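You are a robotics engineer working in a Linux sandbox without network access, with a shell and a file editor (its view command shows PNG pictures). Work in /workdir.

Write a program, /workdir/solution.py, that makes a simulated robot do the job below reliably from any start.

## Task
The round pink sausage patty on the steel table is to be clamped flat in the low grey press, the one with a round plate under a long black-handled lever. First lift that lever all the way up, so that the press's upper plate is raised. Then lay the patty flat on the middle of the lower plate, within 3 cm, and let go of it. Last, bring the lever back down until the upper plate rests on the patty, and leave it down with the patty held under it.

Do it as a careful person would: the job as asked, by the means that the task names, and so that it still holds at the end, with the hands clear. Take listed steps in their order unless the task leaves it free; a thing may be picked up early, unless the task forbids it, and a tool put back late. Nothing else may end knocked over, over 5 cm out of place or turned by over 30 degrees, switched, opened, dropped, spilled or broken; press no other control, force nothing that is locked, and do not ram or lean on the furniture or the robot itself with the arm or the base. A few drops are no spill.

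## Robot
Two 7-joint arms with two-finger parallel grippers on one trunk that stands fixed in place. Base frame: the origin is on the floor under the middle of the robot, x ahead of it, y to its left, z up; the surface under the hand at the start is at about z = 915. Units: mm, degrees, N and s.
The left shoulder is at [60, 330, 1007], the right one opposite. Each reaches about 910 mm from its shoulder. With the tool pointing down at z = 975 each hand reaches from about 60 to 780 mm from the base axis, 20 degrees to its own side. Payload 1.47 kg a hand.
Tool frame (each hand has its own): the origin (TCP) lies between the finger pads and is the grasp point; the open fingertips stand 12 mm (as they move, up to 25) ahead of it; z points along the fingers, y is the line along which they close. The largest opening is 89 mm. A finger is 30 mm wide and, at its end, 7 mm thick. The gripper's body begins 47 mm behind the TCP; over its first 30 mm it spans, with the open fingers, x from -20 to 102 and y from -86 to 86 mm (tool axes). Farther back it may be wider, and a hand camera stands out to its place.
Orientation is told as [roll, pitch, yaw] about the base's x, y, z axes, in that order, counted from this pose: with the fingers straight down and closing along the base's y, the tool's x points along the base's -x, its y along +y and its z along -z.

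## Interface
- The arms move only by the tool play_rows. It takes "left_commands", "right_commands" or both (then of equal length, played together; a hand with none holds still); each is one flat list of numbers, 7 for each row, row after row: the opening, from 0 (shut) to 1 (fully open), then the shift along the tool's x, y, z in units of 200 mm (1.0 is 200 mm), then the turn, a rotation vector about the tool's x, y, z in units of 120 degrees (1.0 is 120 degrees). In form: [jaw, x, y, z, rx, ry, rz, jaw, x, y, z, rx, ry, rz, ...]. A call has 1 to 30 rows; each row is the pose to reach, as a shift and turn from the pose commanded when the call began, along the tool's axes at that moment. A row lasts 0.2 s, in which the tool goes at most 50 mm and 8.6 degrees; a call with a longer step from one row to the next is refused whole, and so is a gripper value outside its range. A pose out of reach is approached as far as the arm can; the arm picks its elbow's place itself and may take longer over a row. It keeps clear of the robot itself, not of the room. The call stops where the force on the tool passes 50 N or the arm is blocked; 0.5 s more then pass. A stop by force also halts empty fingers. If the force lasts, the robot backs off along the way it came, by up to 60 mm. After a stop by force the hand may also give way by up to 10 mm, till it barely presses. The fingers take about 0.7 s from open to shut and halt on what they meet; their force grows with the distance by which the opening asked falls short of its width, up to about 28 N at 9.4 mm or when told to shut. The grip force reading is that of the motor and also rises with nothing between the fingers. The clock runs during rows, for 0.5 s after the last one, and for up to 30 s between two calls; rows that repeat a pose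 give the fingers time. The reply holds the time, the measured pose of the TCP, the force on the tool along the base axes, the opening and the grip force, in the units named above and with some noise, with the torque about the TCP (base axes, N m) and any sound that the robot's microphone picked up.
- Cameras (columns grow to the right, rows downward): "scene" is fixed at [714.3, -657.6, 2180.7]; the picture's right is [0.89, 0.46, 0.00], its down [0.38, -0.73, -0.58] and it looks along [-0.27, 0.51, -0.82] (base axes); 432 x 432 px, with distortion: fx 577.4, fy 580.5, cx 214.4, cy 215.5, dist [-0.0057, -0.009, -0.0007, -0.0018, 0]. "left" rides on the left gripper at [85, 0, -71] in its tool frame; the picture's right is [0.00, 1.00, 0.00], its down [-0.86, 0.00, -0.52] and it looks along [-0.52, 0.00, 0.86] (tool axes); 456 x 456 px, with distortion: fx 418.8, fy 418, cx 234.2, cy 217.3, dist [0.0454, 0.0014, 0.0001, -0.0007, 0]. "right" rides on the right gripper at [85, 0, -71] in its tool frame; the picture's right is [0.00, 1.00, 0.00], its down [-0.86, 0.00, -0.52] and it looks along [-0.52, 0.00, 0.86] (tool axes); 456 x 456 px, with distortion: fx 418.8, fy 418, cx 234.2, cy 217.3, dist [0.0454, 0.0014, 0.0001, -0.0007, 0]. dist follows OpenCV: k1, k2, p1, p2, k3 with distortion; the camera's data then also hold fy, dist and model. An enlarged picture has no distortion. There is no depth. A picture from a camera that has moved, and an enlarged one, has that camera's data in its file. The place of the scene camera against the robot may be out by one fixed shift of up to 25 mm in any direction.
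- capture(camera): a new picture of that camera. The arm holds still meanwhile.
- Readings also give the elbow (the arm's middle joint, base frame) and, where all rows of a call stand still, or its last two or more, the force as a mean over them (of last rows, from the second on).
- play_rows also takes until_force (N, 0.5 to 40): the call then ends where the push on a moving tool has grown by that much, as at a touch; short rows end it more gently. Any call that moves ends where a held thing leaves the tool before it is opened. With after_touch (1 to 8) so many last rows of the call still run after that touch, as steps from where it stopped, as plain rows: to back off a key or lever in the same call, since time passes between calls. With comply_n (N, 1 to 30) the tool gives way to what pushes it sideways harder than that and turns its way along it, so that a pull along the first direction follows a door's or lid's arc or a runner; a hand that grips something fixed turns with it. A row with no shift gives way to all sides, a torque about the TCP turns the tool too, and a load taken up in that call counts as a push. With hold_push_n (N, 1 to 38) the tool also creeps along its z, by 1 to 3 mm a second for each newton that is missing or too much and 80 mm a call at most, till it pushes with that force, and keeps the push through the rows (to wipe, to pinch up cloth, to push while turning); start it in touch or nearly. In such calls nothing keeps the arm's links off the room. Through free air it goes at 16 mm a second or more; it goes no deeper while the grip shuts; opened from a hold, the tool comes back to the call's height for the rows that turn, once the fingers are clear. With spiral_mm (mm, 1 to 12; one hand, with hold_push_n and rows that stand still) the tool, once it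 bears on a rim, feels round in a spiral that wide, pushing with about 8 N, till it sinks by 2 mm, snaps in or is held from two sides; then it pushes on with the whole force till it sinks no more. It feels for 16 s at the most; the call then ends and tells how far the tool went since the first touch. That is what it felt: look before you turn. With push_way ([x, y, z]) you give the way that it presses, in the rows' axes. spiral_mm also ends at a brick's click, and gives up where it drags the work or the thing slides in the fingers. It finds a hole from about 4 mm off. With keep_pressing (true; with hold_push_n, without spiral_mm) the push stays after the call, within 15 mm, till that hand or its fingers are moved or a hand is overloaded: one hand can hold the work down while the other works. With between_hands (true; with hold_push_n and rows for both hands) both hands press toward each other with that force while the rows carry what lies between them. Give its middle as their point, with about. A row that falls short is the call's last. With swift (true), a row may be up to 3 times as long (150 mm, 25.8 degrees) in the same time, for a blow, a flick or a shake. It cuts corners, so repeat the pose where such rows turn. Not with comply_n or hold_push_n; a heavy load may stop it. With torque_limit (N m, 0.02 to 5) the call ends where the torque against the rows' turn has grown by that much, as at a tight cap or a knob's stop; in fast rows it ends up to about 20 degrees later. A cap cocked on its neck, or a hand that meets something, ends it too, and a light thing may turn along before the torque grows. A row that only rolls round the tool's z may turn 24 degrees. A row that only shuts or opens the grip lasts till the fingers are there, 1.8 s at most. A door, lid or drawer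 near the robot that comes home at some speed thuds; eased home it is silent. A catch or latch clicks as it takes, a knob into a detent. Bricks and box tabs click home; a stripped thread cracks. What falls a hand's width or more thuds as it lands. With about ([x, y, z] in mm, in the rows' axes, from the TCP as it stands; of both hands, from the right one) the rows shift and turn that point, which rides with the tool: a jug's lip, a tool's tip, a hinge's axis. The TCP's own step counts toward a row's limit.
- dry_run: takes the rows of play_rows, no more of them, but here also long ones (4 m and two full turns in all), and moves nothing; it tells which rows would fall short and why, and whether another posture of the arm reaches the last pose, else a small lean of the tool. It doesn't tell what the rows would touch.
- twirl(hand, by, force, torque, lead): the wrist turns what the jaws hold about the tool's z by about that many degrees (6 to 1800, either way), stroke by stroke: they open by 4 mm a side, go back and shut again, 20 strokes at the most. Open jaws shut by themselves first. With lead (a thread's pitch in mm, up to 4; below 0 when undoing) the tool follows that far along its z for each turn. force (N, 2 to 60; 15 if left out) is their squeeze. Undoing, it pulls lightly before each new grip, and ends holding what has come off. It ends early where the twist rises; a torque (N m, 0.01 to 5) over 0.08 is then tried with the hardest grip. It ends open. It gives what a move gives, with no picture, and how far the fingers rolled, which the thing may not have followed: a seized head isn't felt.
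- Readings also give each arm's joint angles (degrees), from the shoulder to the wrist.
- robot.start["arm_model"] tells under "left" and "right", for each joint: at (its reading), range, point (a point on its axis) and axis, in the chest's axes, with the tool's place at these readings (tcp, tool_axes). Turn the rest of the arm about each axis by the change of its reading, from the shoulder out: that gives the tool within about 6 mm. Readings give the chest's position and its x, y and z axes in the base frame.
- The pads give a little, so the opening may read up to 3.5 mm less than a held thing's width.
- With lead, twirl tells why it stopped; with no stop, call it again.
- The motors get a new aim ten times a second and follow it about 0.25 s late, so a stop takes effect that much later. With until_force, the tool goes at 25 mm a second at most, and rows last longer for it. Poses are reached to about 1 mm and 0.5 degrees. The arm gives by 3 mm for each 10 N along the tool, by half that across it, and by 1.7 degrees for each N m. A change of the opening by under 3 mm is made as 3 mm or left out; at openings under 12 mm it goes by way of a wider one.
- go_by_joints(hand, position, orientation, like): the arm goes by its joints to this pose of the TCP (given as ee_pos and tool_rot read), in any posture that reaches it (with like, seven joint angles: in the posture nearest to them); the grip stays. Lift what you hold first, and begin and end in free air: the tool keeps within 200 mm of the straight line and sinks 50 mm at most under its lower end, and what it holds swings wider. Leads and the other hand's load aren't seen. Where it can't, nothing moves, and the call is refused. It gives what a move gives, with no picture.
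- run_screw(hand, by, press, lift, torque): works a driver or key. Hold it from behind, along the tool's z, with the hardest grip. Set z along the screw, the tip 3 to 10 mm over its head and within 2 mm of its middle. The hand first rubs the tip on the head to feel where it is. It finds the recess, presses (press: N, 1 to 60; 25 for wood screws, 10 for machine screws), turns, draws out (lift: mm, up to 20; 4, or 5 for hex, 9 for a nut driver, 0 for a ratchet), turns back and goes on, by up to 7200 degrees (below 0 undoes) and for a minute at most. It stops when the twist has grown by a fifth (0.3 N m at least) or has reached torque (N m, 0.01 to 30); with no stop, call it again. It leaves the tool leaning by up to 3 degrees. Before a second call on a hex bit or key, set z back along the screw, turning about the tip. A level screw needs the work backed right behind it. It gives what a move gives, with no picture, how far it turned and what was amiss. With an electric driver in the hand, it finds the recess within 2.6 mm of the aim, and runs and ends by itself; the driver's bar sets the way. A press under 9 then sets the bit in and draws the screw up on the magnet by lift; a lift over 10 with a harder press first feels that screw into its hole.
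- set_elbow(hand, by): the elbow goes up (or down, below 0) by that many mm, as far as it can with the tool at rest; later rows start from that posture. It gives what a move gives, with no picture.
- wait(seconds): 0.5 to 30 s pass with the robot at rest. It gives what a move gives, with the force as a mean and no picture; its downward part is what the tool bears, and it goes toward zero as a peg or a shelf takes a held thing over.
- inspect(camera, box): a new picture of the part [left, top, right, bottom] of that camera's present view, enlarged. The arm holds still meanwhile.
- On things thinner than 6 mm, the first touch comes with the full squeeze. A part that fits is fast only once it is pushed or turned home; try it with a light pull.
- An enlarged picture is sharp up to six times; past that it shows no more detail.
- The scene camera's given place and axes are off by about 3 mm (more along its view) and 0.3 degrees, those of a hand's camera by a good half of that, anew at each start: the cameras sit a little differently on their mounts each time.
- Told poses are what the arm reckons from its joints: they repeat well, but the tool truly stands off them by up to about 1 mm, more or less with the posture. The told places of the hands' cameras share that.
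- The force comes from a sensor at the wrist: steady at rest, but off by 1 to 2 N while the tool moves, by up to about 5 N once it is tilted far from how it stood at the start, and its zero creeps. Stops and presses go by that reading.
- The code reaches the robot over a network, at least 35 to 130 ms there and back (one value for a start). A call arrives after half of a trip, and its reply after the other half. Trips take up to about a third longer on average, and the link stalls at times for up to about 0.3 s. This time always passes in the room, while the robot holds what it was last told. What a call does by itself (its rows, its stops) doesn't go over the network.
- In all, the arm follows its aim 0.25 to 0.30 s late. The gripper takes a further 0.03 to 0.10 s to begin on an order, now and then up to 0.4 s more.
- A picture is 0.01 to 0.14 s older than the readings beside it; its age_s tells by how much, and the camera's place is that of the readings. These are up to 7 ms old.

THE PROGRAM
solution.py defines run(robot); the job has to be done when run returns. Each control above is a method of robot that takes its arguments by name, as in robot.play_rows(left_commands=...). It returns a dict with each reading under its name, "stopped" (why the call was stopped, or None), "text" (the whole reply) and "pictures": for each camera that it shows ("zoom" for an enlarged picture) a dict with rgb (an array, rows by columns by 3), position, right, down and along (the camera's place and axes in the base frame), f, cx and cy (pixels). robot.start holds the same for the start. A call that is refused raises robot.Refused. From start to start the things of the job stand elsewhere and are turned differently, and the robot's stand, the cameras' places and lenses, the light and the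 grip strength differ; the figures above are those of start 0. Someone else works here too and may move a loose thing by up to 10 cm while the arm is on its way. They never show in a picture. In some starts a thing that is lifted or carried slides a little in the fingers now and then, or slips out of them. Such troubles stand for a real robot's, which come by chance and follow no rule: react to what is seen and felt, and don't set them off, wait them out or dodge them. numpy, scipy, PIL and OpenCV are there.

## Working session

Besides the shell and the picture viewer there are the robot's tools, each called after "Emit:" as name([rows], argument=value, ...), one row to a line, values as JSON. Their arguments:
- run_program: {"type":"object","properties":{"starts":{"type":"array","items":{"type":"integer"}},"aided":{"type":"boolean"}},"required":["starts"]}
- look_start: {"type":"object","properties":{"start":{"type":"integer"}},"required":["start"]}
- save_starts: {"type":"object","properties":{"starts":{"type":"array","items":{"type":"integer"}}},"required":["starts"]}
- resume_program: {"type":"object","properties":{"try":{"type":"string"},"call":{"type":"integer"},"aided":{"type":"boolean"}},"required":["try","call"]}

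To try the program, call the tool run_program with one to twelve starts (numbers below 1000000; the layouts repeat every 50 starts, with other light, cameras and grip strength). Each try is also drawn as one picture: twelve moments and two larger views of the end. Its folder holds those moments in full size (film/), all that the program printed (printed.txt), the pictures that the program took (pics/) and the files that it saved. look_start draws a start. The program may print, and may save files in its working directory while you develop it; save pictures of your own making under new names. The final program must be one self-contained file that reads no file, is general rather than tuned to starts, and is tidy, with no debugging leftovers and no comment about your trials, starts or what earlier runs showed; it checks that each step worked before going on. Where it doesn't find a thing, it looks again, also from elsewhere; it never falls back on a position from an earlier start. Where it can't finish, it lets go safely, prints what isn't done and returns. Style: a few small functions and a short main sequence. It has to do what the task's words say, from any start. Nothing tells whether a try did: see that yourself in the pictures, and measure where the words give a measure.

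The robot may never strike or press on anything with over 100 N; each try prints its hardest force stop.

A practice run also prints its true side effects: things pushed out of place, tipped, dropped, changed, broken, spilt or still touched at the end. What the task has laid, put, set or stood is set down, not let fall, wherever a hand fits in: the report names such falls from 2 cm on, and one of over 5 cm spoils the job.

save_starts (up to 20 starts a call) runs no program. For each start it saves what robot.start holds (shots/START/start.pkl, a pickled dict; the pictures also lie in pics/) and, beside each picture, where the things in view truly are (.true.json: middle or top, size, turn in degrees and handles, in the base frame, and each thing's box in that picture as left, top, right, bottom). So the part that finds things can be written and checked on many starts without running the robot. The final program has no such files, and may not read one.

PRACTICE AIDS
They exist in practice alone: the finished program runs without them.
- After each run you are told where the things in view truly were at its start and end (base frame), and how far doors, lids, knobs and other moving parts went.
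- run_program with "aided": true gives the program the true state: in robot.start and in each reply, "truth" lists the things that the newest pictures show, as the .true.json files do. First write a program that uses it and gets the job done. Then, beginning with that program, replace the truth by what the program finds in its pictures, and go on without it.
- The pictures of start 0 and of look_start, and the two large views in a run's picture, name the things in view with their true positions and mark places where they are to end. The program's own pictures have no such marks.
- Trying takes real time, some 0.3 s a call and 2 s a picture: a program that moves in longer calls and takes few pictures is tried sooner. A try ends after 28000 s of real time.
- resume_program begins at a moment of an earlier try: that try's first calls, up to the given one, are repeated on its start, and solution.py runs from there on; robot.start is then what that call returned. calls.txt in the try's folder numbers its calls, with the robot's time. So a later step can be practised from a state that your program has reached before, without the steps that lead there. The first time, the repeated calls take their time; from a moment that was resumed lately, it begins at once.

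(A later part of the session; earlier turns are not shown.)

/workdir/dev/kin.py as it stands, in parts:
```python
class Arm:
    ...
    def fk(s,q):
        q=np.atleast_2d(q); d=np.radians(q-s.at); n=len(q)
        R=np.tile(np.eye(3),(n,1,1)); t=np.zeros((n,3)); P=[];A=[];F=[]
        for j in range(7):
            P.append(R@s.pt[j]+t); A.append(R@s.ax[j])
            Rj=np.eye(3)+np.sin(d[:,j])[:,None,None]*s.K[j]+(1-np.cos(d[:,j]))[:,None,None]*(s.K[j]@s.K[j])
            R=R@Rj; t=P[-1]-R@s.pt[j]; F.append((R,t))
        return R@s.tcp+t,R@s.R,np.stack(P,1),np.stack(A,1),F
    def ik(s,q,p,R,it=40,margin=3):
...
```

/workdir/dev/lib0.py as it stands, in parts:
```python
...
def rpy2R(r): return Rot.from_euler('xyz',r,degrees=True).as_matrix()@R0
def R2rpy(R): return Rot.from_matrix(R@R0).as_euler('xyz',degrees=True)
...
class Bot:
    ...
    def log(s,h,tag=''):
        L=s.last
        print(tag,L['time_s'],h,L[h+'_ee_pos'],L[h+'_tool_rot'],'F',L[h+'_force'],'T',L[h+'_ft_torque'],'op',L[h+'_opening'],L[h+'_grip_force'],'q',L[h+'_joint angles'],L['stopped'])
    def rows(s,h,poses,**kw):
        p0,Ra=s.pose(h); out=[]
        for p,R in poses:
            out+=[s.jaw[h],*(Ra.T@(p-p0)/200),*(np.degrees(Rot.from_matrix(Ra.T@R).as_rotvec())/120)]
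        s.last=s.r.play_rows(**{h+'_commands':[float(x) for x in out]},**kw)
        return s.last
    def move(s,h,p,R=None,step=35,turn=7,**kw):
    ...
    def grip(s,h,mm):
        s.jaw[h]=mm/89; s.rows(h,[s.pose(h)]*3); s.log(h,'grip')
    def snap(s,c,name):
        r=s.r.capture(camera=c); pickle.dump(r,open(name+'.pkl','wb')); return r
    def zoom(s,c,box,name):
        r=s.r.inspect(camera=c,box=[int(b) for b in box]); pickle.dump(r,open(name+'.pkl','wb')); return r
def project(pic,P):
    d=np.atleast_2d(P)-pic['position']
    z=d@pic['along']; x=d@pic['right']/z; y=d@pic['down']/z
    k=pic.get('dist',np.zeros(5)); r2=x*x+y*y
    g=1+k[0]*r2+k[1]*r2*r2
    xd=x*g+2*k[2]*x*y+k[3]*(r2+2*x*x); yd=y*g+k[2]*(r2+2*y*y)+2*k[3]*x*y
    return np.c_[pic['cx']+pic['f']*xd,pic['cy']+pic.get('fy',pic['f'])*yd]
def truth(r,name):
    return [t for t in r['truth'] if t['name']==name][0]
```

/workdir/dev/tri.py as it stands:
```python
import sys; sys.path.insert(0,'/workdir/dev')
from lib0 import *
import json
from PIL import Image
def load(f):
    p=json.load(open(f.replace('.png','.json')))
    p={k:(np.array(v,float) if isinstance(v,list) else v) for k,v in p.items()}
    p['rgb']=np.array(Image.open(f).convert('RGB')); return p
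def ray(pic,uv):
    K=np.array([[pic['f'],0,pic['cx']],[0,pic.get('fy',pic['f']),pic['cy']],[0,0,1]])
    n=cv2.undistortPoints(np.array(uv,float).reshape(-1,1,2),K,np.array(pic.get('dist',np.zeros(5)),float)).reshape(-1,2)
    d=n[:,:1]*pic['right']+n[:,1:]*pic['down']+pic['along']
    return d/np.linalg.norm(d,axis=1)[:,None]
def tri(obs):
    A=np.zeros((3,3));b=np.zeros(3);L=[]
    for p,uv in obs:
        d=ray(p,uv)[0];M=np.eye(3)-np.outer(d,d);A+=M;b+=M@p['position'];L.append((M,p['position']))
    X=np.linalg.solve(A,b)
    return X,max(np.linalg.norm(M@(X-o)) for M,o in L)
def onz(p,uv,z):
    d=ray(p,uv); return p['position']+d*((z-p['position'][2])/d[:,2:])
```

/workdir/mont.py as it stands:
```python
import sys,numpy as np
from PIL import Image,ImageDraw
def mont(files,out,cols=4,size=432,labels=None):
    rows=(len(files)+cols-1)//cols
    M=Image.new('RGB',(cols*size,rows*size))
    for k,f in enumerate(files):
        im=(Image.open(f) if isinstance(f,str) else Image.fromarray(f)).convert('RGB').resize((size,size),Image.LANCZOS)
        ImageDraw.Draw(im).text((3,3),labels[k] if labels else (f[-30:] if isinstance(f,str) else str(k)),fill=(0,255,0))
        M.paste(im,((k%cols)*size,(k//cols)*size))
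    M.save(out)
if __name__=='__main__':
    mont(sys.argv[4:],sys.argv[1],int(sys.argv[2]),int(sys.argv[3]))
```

```bash
cd /workdir; cat > dev/t3.py <<'E'
from tri import *
exec(open('kin.py').read())
np.set_printoptions(suppress=True,precision=0,linewidth=160)
s=pickle.load(open('/workdir/shots/2/start.pkl','rb'))
piv=np.array([645,-13,962.]); a=np.arctan2(-5,-307); U=np.array([np.cos(a),np.sin(a),0]); V=np.cross([0,0,1],U); Z=np.array([0,0,1.])
def pose(e,b,sg,r=335):
    e=np.radians(e);b=np.radians(b)
    z=-(U*np.cos(b)+Z*np.sin(b)); y=V*sg
    return piv+r*(U*np.cos(e)+Z*np.sin(e)),np.c_[np.cross(y,z),y,z]
rng=np.random.default_rng(0)
for h in('left','right'):
  A=Arm(s,h)
  for sg in(1,-1):
    q=rng.uniform(A.rng[:,0],A.rng[:,1],(300,7))*0.7
    q,e=A.ik(q,*pose(9,45,sg),80); q=q[e<1]; Q=[q]; E=0
    for en in np.linspace(9,104,20):
        q,e=A.ik(q,*pose(en,45-(en-9)*0.15,sg),5); Q.append(q); E=np.maximum(E,e)
    Q=np.array(Q); m=np.minimum(Q-A.rng[:,0],A.rng[:,1]-Q).min((0,2)); 
    el=np.array([A.fk(q)[2][:,3] for q in Q])
    sc=m-100*(E>1)+0.1*el[:,:,2].min(0)
    print(h,sg,R2rpy(pose(9,45,sg)[1]))
    for i in np.argsort(-sc)[:4]: print('  ',m[i].round(),E[i].round(),Q[0,i],Q[-1,i],el[0,i],el[-1,i])
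E
cd dev; python3 t3.py
```

```text
left 1 [   0.   45. -179.]
   44.0 0.0 [120. -26. -41. 137. -66.  73. 110.] [ 63.  38. -56.  53.   6.  47.  29.] [ 136.  392. 1288.] [ 192.  170. 1221.]
   43.0 0.0 [101. -21. -25. 138. -60.  66. 106.] [ 58.  34. -45.  53.  -5.  47.  33.] [  93.  385. 1298.] [ 196.  183. 1227.]
   43.0 0.0 [ 97. -20. -22. 138. -59.  65. 106.] [ 57.  34. -42.  53.  -7.  47.  34.] [  86.  383. 1299.] [ 197.  186. 1229.]
   43.0 0.0 [ 93. -20. -18. 138. -58.  63. 105.] [ 55.  33. -39.  53. -10.  48.  36.] [  79.  382. 1299.] [ 198.  190. 1230.]
left -1 [  0. -45.   1.]
   42.0 0.0 [ 48. -21.  21. 139. -45.  52. -84.] [  33.   30.    3.   51.  -41.   53. -133.] [   7.  360. 1298.] [ 219.  225. 1235.]
   42.0 0.0 [ 47. -21.  22. 139. -45.  52. -84.] [  32.   30.    4.   51.  -42.   53. -133.] [   5.  360. 1298.] [ 220.  226. 1235.]
   41.0 0.0 [ 49. -21.  21. 139. -46.  52. -83.] [  33.   30.    2.   51.  -40.   53. -134.] [   9.  361. 1298.] [ 219.  224. 1235.]
   41.0 0.0 [ 43. -22.  26. 140. -44.  51. -85.] [  30.   30.    8.   50.  -44.   54. -132.] [  -2.  357. 1297.] [ 222.  228. 1235.]
right 1 [   0.   45. -179.]
   37.0 0.0 [109. -33. -32. 144. -67.  72. 106.] [ 65.  33. -56.  61.   5.  42.  25.] [ 127. -436. 1277.] [ 176. -182. 1238.]
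   36.0 0.0 [ 96. -30. -22. 145. -62.  66. 104.] [ 62.  30. -49.  61.  -2.  42.  29.] [  90. -430. 1286.] [ 179. -193. 1243.]
   36.0 0.0 [ 88. -28. -16. 145. -59.  63. 102.] [ 58.  29. -43.  61.  -8.  42.  31.] [  72. -426. 1288.] [ 182. -201. 1246.]
   36.0 0.0 [ 87. -28. -15. 145. -59.  62. 102.] [ 58.  28. -41.  61.  -9.  42.  32.] [  69. -425. 1289.] [ 183. -202. 1246.]
right -1 [  0. -45.   1.]
   35.0 0.0 [ 59. -28.   9. 146. -49.  52. -85.] [  41.   25.  -14.   60.  -28.   45. -140.] [   7. -405. 1290.] [ 196. -230. 1252.]
   34.0 0.0 [ 63. -28.   5. 146. -50.  53. -84.] [  43.   25.  -18.   60.  -26.   44. -141.] [  15. -408. 1291.] [ 194. -226. 1252.]
   34.0 0.0 [ 53. -29.  14. 147. -46.  50. -87.] [  36.   24.   -7.   60.  -32.   46. -138.] [  -9. -399. 1288.] [ 200. -236. 1252.]
   34.0 0.0 [ 49. -29.  17. 147. -44.  49. -89.] [  34.   24.   -4.   60.  -34.   47. -137.] [ -16. -395. 1287.] [ 201. -239. 1252.]
```

```bash
cd /workdir; cat > dev/e2.py <<'E'
def frame(r):
    L=truth(r,'tortilla press lever'); piv=np.array(L['pivot']); d=np.array(L['handles'][0])-piv; d[2]=0
    U=d/np.linalg.norm(d); Z=np.array([0,0,1.]); return piv,U,np.cross(Z,U),Z
def zoomat(b,P,half,name,cam='scene'):
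    u=project(b.r.start['pictures']['scene'],P)[0]; u=np.clip(u,half,432-half)
    return b.zoom(cam,[u[0]-half,u[1]-half,u[0]+half,u[1]+half],name)
def run(robot):
    b=Bot(robot); h='right'
    piv,U,V,Z=frame(robot.start)
    def pose(e,bb,sg=-1,r=339,back=0):
        e=np.radians(e);bb=np.radians(bb)
        z=-(U*np.cos(bb)+Z*np.sin(bb)); y=V*sg
        return piv+r*(U*np.cos(e)+Z*np.sin(e))-back*z,np.c_[np.cross(y,z),y,z]
    def now(): 
        r=robot.capture(camera='scene'); print('   lever',truth(r,'tortilla press lever')['now'])
    p,R=pose(9.2,45,back=70); p=p+[0,0,30]
    b.last=robot.go_by_joints(hand=h,position=p.tolist(),orientation=R2rpy(R).tolist(),like=[59,-28,9,146,-49,52,-85]); b.log(h,'gbj'); print(b.last['text'])
    b.snap(h,'a'); zoomat(b,p+[0,0,40],70,'z1')
    b.grip(h,55)
    b.move(h,*pose(9.2,45),step=20); b.snap(h,'b')
    b.grip(h,0);  b.snap(h,'c'); zoomat(b,pose(9.2,45)[0],60,'z2')
    e=9.2
    for k in range(5):
        b.rows(h,[pose(e+j*2.5,45) for j in range(1,5)]); e+=10; b.log(h,f'e{e}'); 
        if b.last['stopped']: break
    now(); b.snap(h,'d')
    b.grip(h,55); b.last=robot.wait(seconds=3); now(); b.snap(h,'e')
    b.grip(h,0)
    for k in range(5):
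        b.rows(h,[pose(e+j*2.,45-(e+2*j-59.2)*0.3) for j in range(1,5)]); e+=8; b.log(h,f'e{e}'); 
        if b.last['stopped']: break
    now()
    b.rows(h,[pose(e+j*1.,33) for j in range(1,11)],until_force=10); b.log(h,'end'); print(b.last['text']); now();b.snap(h,'f')
    b.grip(h,55); b.last=robot.wait(seconds=3); now()
    p,R=b.pose(h); b.move(h,p-R[:,2]*100); now(); b.snap(h,'g')
    zoomat(b,piv+[0,0,30],70,'z3');zoomat(b,p,70,'z4')
    b.move(h,piv+U*150+Z*200,rpy2R([0,0,0]));b.snap(h,'h')
    b.move(h,piv+U*130+Z*100,rpy2R([0,0,0]));b.snap(h,'i'); zoomat(b,b.pose(h)[0]+[0,0,50],60,'z5')
E
cat dev/lib0.py dev/kin.py dev/e2.py > solution.py
```

```text
(no output)
```

Emit:
run_program(starts=[2], aided=true)

```text
start 2: the program ran to its end; ended at 43 s after 43 calls; force stops 0; side effects: none; picture: runs/005_start2/film.png
truly, at the start (base frame, mm): tortilla press lever middle [481.0, -15.0, 978.0], turned to 95.0 degrees (shut 0.0, open 102.0); sausage patty middle [631.0, 275.0, 921.0], turned -134.0 degrees; tortilla press plate top [565.0, -14.0, 930.0], turned -89.0 degrees; can opener crank middle [602.0, -407.0, 1274.0], turned to 0.0 degrees (shut 0.0, open 360.0); can opener head middle [605.0, -353.0, 1147.0], slid to 0.0 (shut 0.0, open 85.0); orange half middle [484.0, 258.0, 933.0], turned -89.0 degrees; citrus press lever middle [668.0, 408.0, 1294.0], turned to -0.0 degrees (shut 0.0, open 110.0); juice glass middle [415.0, 574.0, 958.0], turned -89.0 degrees; orange half middle [510.0, 172.0, 933.0], turned -89.0 degrees
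truly, at the end (base frame, mm): tortilla press lever middle [675.0, -12.0, 1124.0], turned to 0.0 degrees (shut 0.0, open 102.0); sausage patty middle [631.0, 275.0, 921.0], turned -134.0 degrees; tortilla press plate top [565.0, -14.0, 930.0], turned -89.0 degrees; orange half middle [510.0, 172.0, 933.0], turned -89.0 degrees; orange half middle [484.0, 258.0, 933.0], turned -89.0 degrees; citrus press lever middle [668.0, 408.0, 1294.0], turned to -0.0 degrees (shut 0.0, open 110.0); can opener head middle [605.0, -353.0, 1147.0], slid to 0.0 (shut 0.0, open 85.0); juice glass middle [415.0, 574.0, 958.0], turned -89.0 degrees; dough ball middle [884.0, 32.0, 939.0], turned -89.0 degrees; dough ball middle [883.0, 112.0, 939.0], turned -89.0 degrees; small cookie sheet middle [883.0, 112.0, 927.0], turned -89.0 degrees; dough ball middle [882.0, 192.0, 939.0], turned -89.0 degrees
truly, parts that move: tortilla press lever turns from 0 (shut) to 102 (open) degrees: 95 at the start, 0 to 95 on the way, 0 at the end; can opener crank turns from 0 (shut) to 360 (open) degrees: 0 at the start, 0 to 0 on the way, 0 at the end; can opener head slides from 0 (shut) to 85 (open) mm: 0 at the start, 0 to 0 on the way, 0 at the end; citrus press lever turns from 0 (shut) to 110 (open) degrees: -0 at the start, -0 to -0 on the way, -0 at the end; rolling pin drawer slides from 0 (shut) to 338 (open) mm: 0 at the start, 0 to 0 on the way, 0 at the end
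7, -1.1, -3.4, 86.0, -35.7, 59.8, -130.2] None
e83.2 26.3 right [604.4, -13.5, 1300.9] [-0.3, -52.5, 1.3] F [-21.2, -8.1, -17.0] T [-0.19, 0.42, -0.11] op 23.6 27.9 q [43.4, 5.1, -4.9, 78.5, -35.2, 56.3, -133.3] None
e91.2 27.7 right [652.4, -12.8, 1305.7] [0.0, -55.0, 1.0] F [-22.4, -7.8, -13.6] T [-0.34, 0.32, -0.06] op 23.6 27.9 q [40.5, 12.6, -5.9, 70.1, -33.5, 53.0, -136.2] None
e99.2 29.1 right [698.0, -12.4, 1303.6] [0.2, -57.4, 1.1] F [-23.0, -7.5, -9.3] T [-0.3, 0.17, -0.03] op 23.2 28.0 q [37.3, 20.4, -6.2, 61.6, -31.6, 49.9, -139.0] None
   lever 5.8
end 32.0 right [741.0, -11.8, 1297.7] [0.0, -58.1, 1.0] F [9.0, 3.5, 3.4] T [-0.06, -0.27, -0.07] op 23.2 27.7 q [34.0, 30.9, -5.5, 47.5, -28.6, 51.6, -142.9] stopped in row 9 (right hand): the force on the tool changed by as much as was asked; the commanded pose now lies on the row's line, as far along as the tool got
time_s: 32.0
left_ee_pos: [327.0, 330.1, 1229.5]
left_tool_rot: [-0.1, 0.0, 0.0]
left_force: [0.0, 0.0, -0.1]
left_ft_torque: [0.0, -0.01, 0.0]
left_opening: 88.8
left_grip_force: 0.2
left_joint angles: [-58.3, -39.5, 27.8, 99.3, 19.3, 115.6, 152.4]
left_elbow: [2.0, 188.9, 1263.2]
right_ee_pos: [741.0, -11.8, 1297.7]
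right_tool_rot: [0.0, -58.1, 1.0]
right_force: [9.0, 3.5, 3.4]
right_ft_torque: [-0.06, -0.27, -0.07]
right_opening: 23.2
right_grip_force: 27.7
right_joint angles: [34.0, 30.9, -5.5, 47.5, -28.6, 51.6, -142.9]
right_elbow: [225.0, -224.8, 1232.1]
right joints allow a turn about the tool's z of: [340.0, -30.0]
chest position: [0.4, 0.0, 1007.1]
chest axes: [[1.0, 0.0, -0.0002], [0.0, 1.0, -0.0001], [0.0002, 0.0001, 1.0]]
stops so far: 1
stopped in row 9 (right hand): the force on the tool changed by as much as was asked; the commanded pose now lies on the row's line, as far along as the tool got
   lever 0.0
grip 34.2 right [741.0, -11.7, 1297.7] [0.0, -58.1, 1.1] F [0.0, 0.5, -0.3] T [-0.04, -0.03, -0.06] op 54.8 0.2 q [34.0, 31.0, -5.5, 47.4, -28.6, 51.6, -142.9] None
   lever 0.0
move 39.1 right [653.5, -13.5, 1348.6] [1.4, -58.3, -0.6] F [-0.3, 0.2, 0.6] T [-0.01, 0.04, -0.03] op 54.8 0.1 q [40.1, 14.6, -5.2, 62.4, -34.3, 55.5, -137.3] None
   lever 0.0
move 41.9 right [494.7, -15.3, 1162.1] [0.1, -0.2, 0.1] F [-0.4, 0.0, 0.1] T [-0.02, -0.05, 0.0] op 54.8 0.0 q [34.4, 17.1, 2.1, 62.7, -0.6, 100.0, -143.8] None
move 43.2 right [514.9, -14.4, 1062.8] [-0.1, 0.2, 0.1] F [-0.1, 0.0, 0.4] T [0.0, -0.01, 0.0] op 54.8 0.1 q [32.7, 15.6, 2.5, 81.5, -0.7, 83.2, -144.9] None
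```

```bash
cd /workdir; grep -E '^(gbj|grip|move|e[0-9]|end|   lever)' runs/005_start2/printed.txt | cut -c1-150; ls runs/005_start2/pics/*.png | tail -n +4 | grep -v scene > /tmp/l; python3 mont.py pics/m4.png 4 456 $(cat /tmp/l)
```

```text
gbj 2.0 right [260.7, -18.6, 1095.5] [-0.2, -44.8, 0.9] F [-0.4, 0.4, -0.1] T [-0.03, -0.04, -0.03] op 88.8 0.0 q [59.8, -35.1, 16.5, 138.2, -36.8, 66
grip 3.8 right [260.9, -18.8, 1095.6] [-0.1, -44.8, 0.9] F [-0.1, 0.4, -0.3] T [-0.03, -0.03, -0.02] op 54.8 0.0 q [59.9, -35.2, 16.4, 138.2, -36.7, 6
move 5.5 right [310.8, -18.8, 1016.1] [0.2, -45.0, 1.0] F [-0.1, 0.5, 0.2] T [-0.04, 0.01, -0.04] op 54.8 0.1 q [54.5, -29.2, 13.1, 147.1, -46.1, 50.6
grip 7.2 right [310.8, -18.8, 1016.3] [0.3, -45.0, 1.0] F [-1.2, -1.4, 0.9] T [-0.07, -0.01, -0.14] op 24.0 27.7 q [54.5, -29.2, 13.1, 147.0, -46.1, 5
e19.2 8.8 right [319.9, -18.3, 1058.0] [-1.6, -43.3, 2.3] F [-10.6, 5.0, -23.5] T [-0.05, 0.63, 0.05] op 24.0 28.1 q [55.3, -29.5, 11.0, 140.6, -41.5,
e29.2 10.2 right [348.0, -17.8, 1125.9] [-0.4, -44.9, 1.4] F [-8.0, 5.3, -24.4] T [0.02, 0.61, 0.13] op 24.0 28.3 q [54.1, -29.1, 8.7, 131.5, -40.6, 6
e39.2 11.7 right [380.7, -17.4, 1174.3] [0.2, -44.4, 0.7] F [-8.5, 6.2, -26.0] T [-0.03, 0.6, 0.06] op 24.0 27.5 q [53.0, -25.5, 5.9, 121.8, -38.8, 62
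e49.2 13.1 right [419.4, -16.6, 1214.4] [-1.1, -44.5, 1.9] F [-11.6, 3.9, -24.9] T [0.04, 0.62, 0.14] op 24.0 28.0 q [51.6, -20.2, 3.4, 112.0, -38.0, 
e59.2 14.9 right [468.7, -15.9, 1249.6] [-0.3, -44.6, 1.2] F [-1.1, 0.4, -1.0] T [0.04, 0.03, -0.15] op 24.0 27.9 q [49.7, -13.3, 0.4, 100.9, -36.0, 6
   lever 43.4
grip 16.7 right [468.7, -15.9, 1249.6] [-0.3, -44.7, 1.2] F [-0.4, 0.4, 0.0] T [-0.04, -0.04, -0.05] op 54.5 0.1 q [49.7, -13.3, 0.4, 100.9, -36.1, 64
   lever 43.4
grip 22.0 right [468.7, -15.9, 1249.6] [-0.3, -44.7, 1.2] F [-0.7, 0.1, -0.3] T [-0.09, -0.06, -0.26] op 24.0 28.4 q [49.7, -13.3, 0.4, 100.9, -36.1, 
e67.2 23.5 right [505.4, -15.0, 1267.6] [-1.0, -45.7, 1.7] F [-21.7, -8.4, -9.8] T [-0.07, 0.48, -0.18] op 24.0 28.0 q [48.2, -7.9, -1.3, 93.6, -35.5,
e75.2 24.9 right [559.6, -14.1, 1284.2] [-0.4, -49.1, 1.0] F [-20.5, -8.0, -17.1] T [-0.06, 0.59, -0.18] op 24.0 28.2 q [45.7, -1.1, -3.4, 86.0, -35.7
e83.2 26.3 right [604.4, -13.5, 1300.9] [-0.3, -52.5, 1.3] F [-21.2, -8.1, -17.0] T [-0.19, 0.42, -0.11] op 23.6 27.9 q [43.4, 5.1, -4.9, 78.5, -35.2,
e91.2 27.7 right [652.4, -12.8, 1305.7] [0.0, -55.0, 1.0] F [-22.4, -7.8, -13.6] T [-0.34, 0.32, -0.06] op 23.6 27.9 q [40.5, 12.6, -5.9, 70.1, -33.5,
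e99.2 29.1 right [698.0, -12.4, 1303.6] [0.2, -57.4, 1.1] F [-23.0, -7.5, -9.3] T [-0.3, 0.17, -0.03] op 23.2 28.0 q [37.3, 20.4, -6.2, 61.6, -31.6, 4
   lever 5.8
end 32.0 right [741.0, -11.8, 1297.7] [0.0, -58.1, 1.0] F [9.0, 3.5, 3.4] T [-0.06, -0.27, -0.07] op 23.2 27.7 q [34.0, 30.9, -5.5, 47.5, -28.6, 51.6,
   lever 0.0
grip 34.2 right [741.0, -11.7, 1297.7] [0.0, -58.1, 1.1] F [0.0, 0.5, -0.3] T [-0.04, -0.03, -0.06] op 54.8 0.2 q [34.0, 31.0, -5.5, 47.4, -28.6, 51.6
   lever 0.0
move 39.1 right [653.5, -13.5, 1348.6] [1.4, -58.3, -0.6] F [-0.3, 0.2, 0.6] T [-0.01, 0.04, -0.03] op 54.8 0.1 q [40.1, 14.6, -5.2, 62.4, -34.3, 55.5
   lever 0.0
move 41.9 right [494.7, -15.3, 1162.1] [0.1, -0.2, 0.1] F [-0.4, 0.0, 0.1] T [-0.02, -0.05, 0.0] op 54.8 0.0 q [34.4, 17.1, 2.1, 62.7, -0.6, 100.0, -1
move 43.2 right [514.9, -14.4, 1062.8] [-0.1, 0.2, 0.1] F [-0.1, 0.0, 0.4] T [0.0, -0.01, 0.0] op 54.8 0.1 q [32.7, 15.6, 2.5, 81.5, -0.7, 83.2, -144.
```

View /workdir/pics/m4.png

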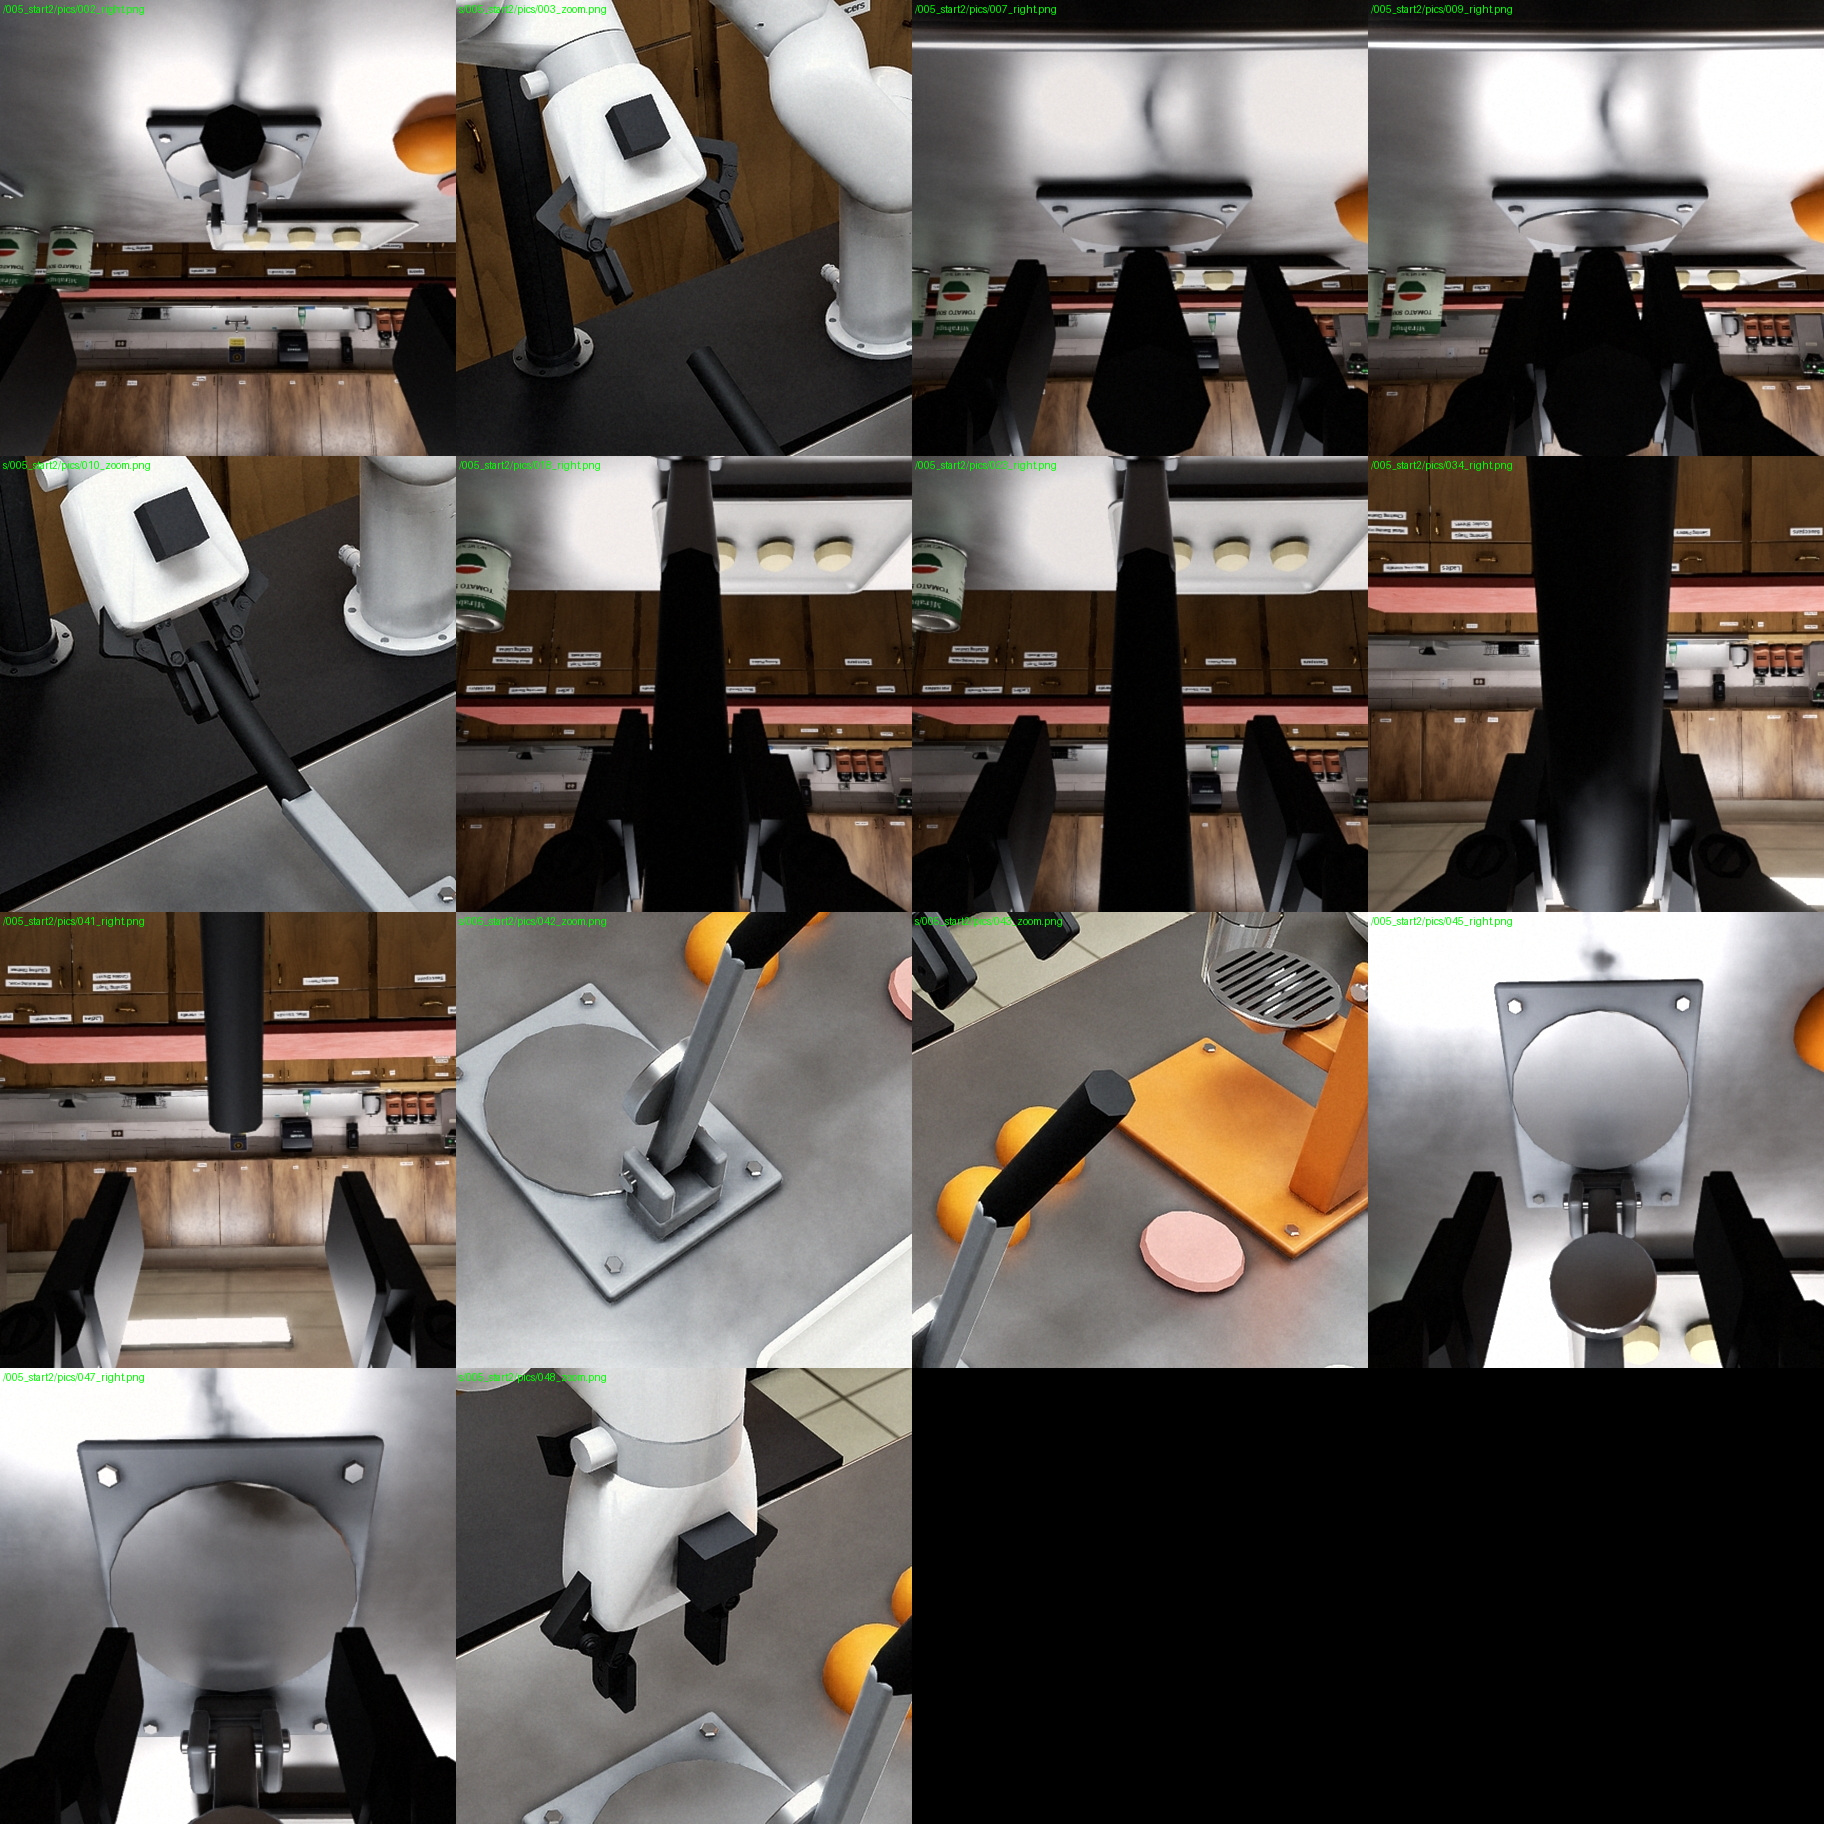

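```bash
cd /workdir; grep -E '^(e[0-9]|end)' runs/005_start2/printed.txt | cut -c130-400; sed -n 2,30p runs/005_start2/printed.txt; cat runs/005_start2/calls.txt | tr '\n' ';'
```

```text
, 11.0, 140.6, -41.5, 56.1, -95.7] None
 8.7, 131.5, -40.6, 60.0, -103.2] None
5.9, 121.8, -38.8, 62.7, -110.0] None
, 3.4, 112.0, -38.0, 64.5, -116.9] None
 0.4, 100.9, -36.0, 64.7, -123.4] stopped in row 4 (right hand): the arm was blocked (hand on something outside); the commanded pose is now the measured one
9, -1.3, 93.6, -35.5, 64.0, -127.3] None
.1, -3.4, 86.0, -35.7, 59.8, -130.2] None
1, -4.9, 78.5, -35.2, 56.3, -133.3] None
6, -5.9, 70.1, -33.5, 53.0, -136.2] None
 -6.2, 61.6, -31.6, 49.9, -139.0] None
5, 47.5, -28.6, 51.6, -142.9] stopped in row 9 (right hand): the force on the tool changed by as much as was asked; the commanded pose now lies on the row's line, as far along as the tool got
time_s: 2.0
left_ee_pos: [326.7, 330.2, 1229.6]
left_tool_rot: [-0.1, 0.0, 0.0]
left_force: [-0.1, 0.0, 0.0]
left_ft_torque: [0.0, -0.01, 0.0]
left_opening: 88.8
left_grip_force: 0.0
left_joint angles: [-58.3, -39.5, 27.8, 99.3, 19.3, 115.6, 152.4]
left_elbow: [2.0, 188.9, 1263.2]
right_ee_pos: [260.7, -18.6, 1095.5]
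right_tool_rot: [-0.2, -44.8, 0.9]
right_force: [-0.4, 0.4, -0.1]
right_ft_torque: [-0.03, -0.04, -0.03]
right_opening: 88.8
right_grip_force: 0.0
right_joint angles: [59.8, -35.1, 16.5, 138.2, -36.8, 66.4, -93.9]
right_elbow: [-16.9, -433.0, 1276.1]
chest position: [0.0, 0.1, 1006.8]
chest axes: [[1.0, 0.0, 0.0001], [0.0, 1.0, 0.0], [-0.0001, 0.0, 1.0]]
grip 3.8 right [260.9, -18.8, 1095.6] [-0.1, -44.8, 0.9] F [-0.1, 0.4, -0.3] T [-0.03, -0.03, -0.02] op 54.8 0.0 q [59.9, -35.2, 16.4, 138.2, -36.7, 66.4, -94.0] None
move 5.5 right [310.8, -18.8, 1016.1] [0.2, -45.0, 1.0] F [-0.1, 0.5, 0.2] T [-0.04, 0.01, -0.04] op 54.8 0.1 q [54.5, -29.2, 13.1, 147.1, -46.1, 50.6, -87.2] None
grip 7.2 right [310.8, -18.8, 1016.3] [0.3, -45.0, 1.0] F [-1.2, -1.4, 0.9] T [-0.07, -0.01, -0.14] op 24.0 27.7 q [54.5, -29.2, 13.1, 147.0, -46.1, 50.6, -87.2] None
e19.2 8.8 right [319.9, -18.3, 1058.0] [-1.6, -43.3, 2.3] F [-10.6, 5.0, -23.5] T [-0.05, 0.63, 0.05] op 24.0 28.1 q [55.3, -29.5, 11.0, 140.6, -41.5, 56.1, -95.7] None
e29.2 10.2 right [348.0, -17.8, 1125.9] [-0.4, -44.9, 1.4] F [-8.0, 5.3, -24.4] T [0.02, 0.61, 0.13] op 24.0 28.3 q [54.1, -29.1, 8.7, 131.5, -40.6, 60.0, -103.2] None
e39.2 11.7 right [380.7, -17.4, 1174.3] [0.2, -44.4, 0.7] F [-8.5, 6.2, -26.0] T [-0.03, 0.6, 0.06] op 24.0 27.5 q [53.0, -25.5, 5.9, 121.8, -38.8, 62.7, -110.0] None
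e49.2 13.1 right [419.4, -16.6, 1214.4] [-1.1, -44.5, 1.9] F [-11.6, 3.9, -24.9] T [0.04, 0.62, 0.14] op 24.0 28.0 q [51.6, -20.2, 3.4, 112.0, -38.0, 64.5, -116.9] None
e59.2 14.9 right [468.7, -15.9, 1249.6] [-0.3, -44.6, 1.2] F [-1.1, 0.4, -1.0] T [0.04, 0.03, -0.15] op 24.0 27.9 q [49.7, -13.3, 0.4, 100.9, -36.0, 64.7, -123.4] stopped in row 4 (right hand): the arm was blocked (hand on something outside); the commanded pose is now the measured one
   lever 43.4
grip 16.7 right [468.7, -15.9, 1249.6] [-0.3, -44.7, 1.2] F [-0.4, 0.4, 0.0] T [-0.04, -0.04, -0.05] op 54.5 0.1 q [49.7, -13.3, 0.4, 100.9, -36.1, 64.7, -123.3] None
1 2.0 s go_by_joints;2 2.1 s capture;3 2.2 s inspect;4 3.8 s play_rows;5 5.5 s play_rows;6 5.6 s capture;7 7.2 s play_rows;8 7.4 s capture;9 7.4 s inspect;10 8.8 s play_rows;11 10.2 s play_rows;12 11.7 s play_rows;13 13.1 s play_rows;14 14.9 s play_rows;15 15.0 s capture;16 15.1 s capture;17 16.7 s play_rows;18 20.2 s wait;19 20.3 s capture;20 20.4 s capture;21 22.0 s play_rows;22 23.5 s play_rows;23 24.9 s play_rows;24 26.3 s play_rows;25 27.7 s play_rows;26 29.1 s play_rows;27 29.1 s capture;28 32.0 s play_rows;29 32.1 s capture;30 32.1 s capture;31 34.2 s play_rows;32 37.7 s wait;33 37.8 s capture;34 39.1 s play_rows;35 39.2 s capture;36 39.3 s capture;37 39.3 s inspect;38 39.5 s inspect;39 41.9 s play_rows;40 42.0 s capture;41 43.2 s play_rows;42 43.3 s capture;43 43.3 s inspect;
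```

```bash
cd /workdir; cat > dev/e3.py <<'E'
def frame(r):
    L=truth(r,'tortilla press lever'); piv=np.array(L['pivot']); d=np.array(L['handles'][0])-piv; d[2]=0
    U=d/np.linalg.norm(d); Z=np.array([0,0,1.]); return piv,U,np.cross(Z,U),Z
def lookat(c,t,up):
    a=np.array(t,float)-c; a/=np.linalg.norm(a); r=np.cross(a,up); r/=np.linalg.norm(r); d=np.cross(a,r)
    Ct=np.array([[0,1,0],[-.857,0,-.516],[-.516,0,.857]]).T
    R=np.c_[r,d,a]@Ct.T
    return np.array(c)-R@[85,0,-71],R
def gbj(b,h,p,R,like=None):
    A=Arm(b.r.start,h); q0=np.array(b.last[h+'_joint angles'])
    rng=np.random.default_rng(0); q=np.r_[[q0],q0+rng.normal(0,40,(100,7))]
    q,e=A.ik(q,np.array(p,float),R,60,10); i=np.argmin(e*100+np.abs(q-q0).sum(1))
    b.last=b.r.go_by_joints(hand=h,position=list(map(float,p)),orientation=R2rpy(R).tolist(),like=q[i].tolist()); b.log(h,'gbj'); print('   planned',q[i].round(1),e[i])
def run(robot):
    b=Bot(robot)
    gbj(b,'right',[350,-170,1200],rpy2R([0,0,-20]))
    gbj(b,'left',*lookat(np.array([350,200,1290.]),[350,-170,1290],[0,0,-1]))
    gbj(b,'right',[350,-170,1200],rpy2R([0,0,0])); b.snap('left','a')
    gbj(b,'right',[350,-170,1200],rpy2R([0,0,90])); b.snap('left','b')
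    b.grip('right',24); b.snap('left','c'); b.grip('right',78);  b.snap('left','d')
    gbj(b,'right',[350,-170,1200],rpy2R([0,0,180])); b.snap('left','e')
    gbj(b,'right',[350,-170,1200],rpy2R([0,0,-90])); b.snap('left','f')
    gbj(b,'right',[400,-170,1050],rpy2R([0,0,-90])); b.snap('left','g')
    gbj(b,'right',[300,-300,1250],rpy2R([0,0,0]))
    gbj(b,'left',*lookat(np.array([550,-20,1250.]),[600,400,1150],[0,0,-1])); b.snap('left','h')
    gbj(b,'left',*lookat(np.array([300,330,1300.]),[640,400,1200],[0,0,-1])); b.snap('left','i')
    gbj(b,'left',[300,300,1250],rpy2R([0,0,0]))
    gbj(b,'right',*lookat(np.array([550,50,1250.]),[600,-350,1150],[0,0,-1])); b.snap('right','j')
    gbj(b,'right',*lookat(np.array([250,-300,1300.]),[600,-350,1150],[0,0,-1])); b.snap('right','k')
E
cat dev/lib0.py dev/kin.py dev/e3.py > solution.py
```

```text
(no output)
```

Emit:
run_program(starts=[2], aided=true)

```text
start 2: the program crashed; ended at 25 s after 18 calls; force stops 0; side effects: none; picture: runs/006_start2/film.png
truly, at the start (base frame, mm): tortilla press lever middle [481.0, -15.0, 978.0], turned to 95.0 degrees (shut 0.0, open 102.0); sausage patty middle [631.0, 275.0, 921.0], turned -134.0 degrees; tortilla press plate top [565.0, -14.0, 930.0], turned -89.0 degrees; can opener crank middle [602.0, -407.0, 1274.0], turned to 0.0 degrees (shut 0.0, open 360.0); can opener head middle [605.0, -353.0, 1147.0], slid to 0.0 (shut 0.0, open 85.0); orange half middle [484.0, 258.0, 933.0], turned -89.0 degrees; citrus press lever middle [668.0, 408.0, 1294.0], turned to -0.0 degrees (shut 0.0, open 110.0); juice glass middle [415.0, 574.0, 958.0], turned -89.0 degrees; orange half middle [510.0, 172.0, 933.0], turned -89.0 degrees
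truly, at the end (base frame, mm): tortilla press lever middle [481.0, -15.0, 978.0], turned to 95.0 degrees (shut 0.0, open 102.0); sausage patty middle [631.0, 275.0, 921.0], turned -134.0 degrees; tortilla press plate top [565.0, -14.0, 930.0], turned -89.0 degrees; can opener crank middle [602.0, -407.0, 1274.0], turned to 0.0 degrees (shut 0.0, open 360.0); can opener head middle [605.0, -353.0, 1147.0], slid to 0.0 (shut 0.0, open 85.0); orange half middle [510.0, 172.0, 933.0], turned -89.0 degrees; citrus press lever middle [668.0, 408.0, 1294.0], turned to -0.0 degrees (shut 0.0, open 110.0); orange half middle [484.0, 258.0, 933.0], turned -89.0 degrees
truly, parts that move: tortilla press lever turns from 0 (shut) to 102 (open) degrees: 95 at the start, 95 to 95 on the way, 95 at the end; can opener crank turns from 0 (shut) to 360 (open) degrees: 0 at the start, 0 to 0 on the way, 0 at the end; can opener head slides from 0 (shut) to 85 (open) mm: 0 at the start, 0 to 0 on the way, 0 at the end; citrus press lever turns from 0 (shut) to 110 (open) degrees: -0 at the start, -0 to -0 on the way, -0 at the end; rolling pin drawer slides from 0 (shut) to 338 (open) mm: 0 at the start, 0 to 0 on the way, 0 at the end
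 -0.2, 0.2] T [0.03, -0.02, -0.01] op 88.8 0.0 q [24.8, -22.5, 2.9, 100.0, 1.1, 102.2, 117.5] None
   planned [ 26.9 -22.4   1.4 100.    0.5 102.4 118.3] 2.3548758762974943e-13
grip 13.0 right [349.7, -169.9, 1200.4] [-0.2, -0.1, 90.2] F [-0.2, -0.1, 0.0] T [0.01, -0.01, -0.01] op 24.0 0.1 q [24.8, -22.5, 2.8, 100.1, 1.1, 102.2, 117.5] None
grip 14.8 right [349.7, -169.9, 1200.4] [-0.2, -0.1, 90.2] F [0.1, -0.3, 0.0] T [0.03, 0.02, -0.01] op 77.5 0.0 q [24.8, -22.5, 2.8, 100.1, 1.1, 102.2, 117.5] None
gbj 17.6 right [349.8, -170.0, 1200.1] [0.1, -0.1, 179.9] F [-0.1, -0.1, -0.1] T [0.01, -0.03, 0.0] op 77.5 0.1 q [23.6, -22.3, 3.7, 99.9, 1.4, 102.5, 27.3] None
   planned [ 24.4 -22.4   3.1 100.    1.2 102.4  27.5] 2.4042886138563364e-13
gbj 20.3 right [349.7, -170.2, 1200.0] [-0.1, -0.1, -90.1] F [-0.1, 0.0, 0.1] T [-0.01, -0.02, -0.01] op 77.5 0.1 q [24.2, -22.3, 3.3, 99.9, 1.2, 102.5, -62.5] None
   planned [ 24.  -22.4   3.4 100.    1.3 102.4 -62.6] 2.0097923031306587e-13
gbj 21.8 right [400.1, -170.3, 1049.8] [-0.3, -0.2, -90.1] F [-0.2, -0.1, 0.0] T [0.0, -0.03, 0.0] op 77.5 0.2 q [23.2, -19.8, 1.6, 123.1, 0.5, 77.0, -65.3] None
   planned [ 23.4 -20.1   1.5 123.4   0.5  76.7 -65.3] 3.9315309390896586e-13
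gbj 24.7 right [300.0, -300.1, 1249.9] [0.1, -0.2, 0.1] F [-0.1, -0.2, 0.0] T [0.02, -0.02, 0.0] op 77.5 0.2 q [24.7, -33.2, -8.6, 97.6, -5.2, 115.1, -164.9] None
   planned [  24.3  -33.    -8.5   97.4   -5.1  115.3 -165. ] 0.0009741121174390332
Traceback (most recent call last):
  File "solution.py", line 96, in run
    gbj(b,'left',*lookat(np.array([550,-20,1250.]),[600,400,1150],[0,0,-1])); b.snap('left','h')
    ~~~^^^^^^^^^^^^^^^^^^^^^^^^^^^^^^^^^^^^^^^^^^^^^^^^^^^^^^^^^^^^^^^^^^^^^
  File "solution.py", line 84, in gbj
    b.last=b.r.go_by_joints(hand=h,position=list(map(float,p)),orientation=R2rpy(R).tolist(),like=q[i].tolist()); b.log(h,'gbj'); print('   planned',q[i].round(1),e[i])
           ~~~~~~~~~~~~~~~~^^^^^^^^^^^^^^^^^^^^^^^^^^^^^^^^^^^^^^^^^^^^^^^^^^^^^^^^^^^^^^^^^^^^^^^^^^^^^^^^^^^^^
Refused: it found no way there; nothing moved
```

```bash
cd /workdir; grep -A1 -E '^gbj' runs/006_start2/printed.txt | cut -c1-190 | head -8; ls runs/006_start2/pics/*.png | tail -n +4 > /tmp/l; python3 mont.py pics/m5.png 3 600 $(head -n 7 /tmp/l | grep -v xx) runs/006_start2/film/11*
```

```text
gbj 1.7 right [349.5, -169.2, 1199.6] [0.1, -0.2, -19.9] F [0.0, -0.2, 0.2] T [0.01, 0.0, 0.0] op 88.8 0.0 q [50.4, -23.6, -14.5, 100.2, -6.0, 102.5, -124.4] None
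   planned [  52.1  -23.6  -15.8   99.9   -6.4  102.9 -123.8] 3.0657872249341955e-13
gbj 3.8 left [350.4, 95.4, 1325.9] [0.0, -58.8, -89.9] F [0.2, 0.2, 0.0] T [0.01, 0.05, -0.07] op 88.8 0.1 q [-51.3, -37.3, 26.5, 104.9, 80.6, 119.8, 94.8] None
   planned [-56.4 -38.8  28.  104.8  83.3 123.1  94.3] 2.6452306690365166e-13
gbj 5.0 right [350.0, -169.9, 1199.7] [0.1, -0.1, 0.0] F [-0.3, 0.0, 0.2] T [-0.01, -0.05, 0.0] op 88.8 0.1 q [49.3, -23.4, -14.0, 100.1, -5.6, 102.6, -144.7] None
   planned [  50.1  -23.4  -14.4   99.9   -5.8  102.8 -144.5] 4.839944179997077e-13
gbj 11.1 right [349.7, -169.7, 1200.5] [-0.2, -0.1, 90.1] F [-0.1, -0.2, 0.2] T [0.03, -0.02, -0.01] op 88.8 0.0 q [24.8, -22.5, 2.9, 100.0, 1.1, 102.2, 117.5] None
   planned [ 26.9 -22.4   1.4 100.    0.5 102.4 118.3] 2.3548758762974943e-13
```

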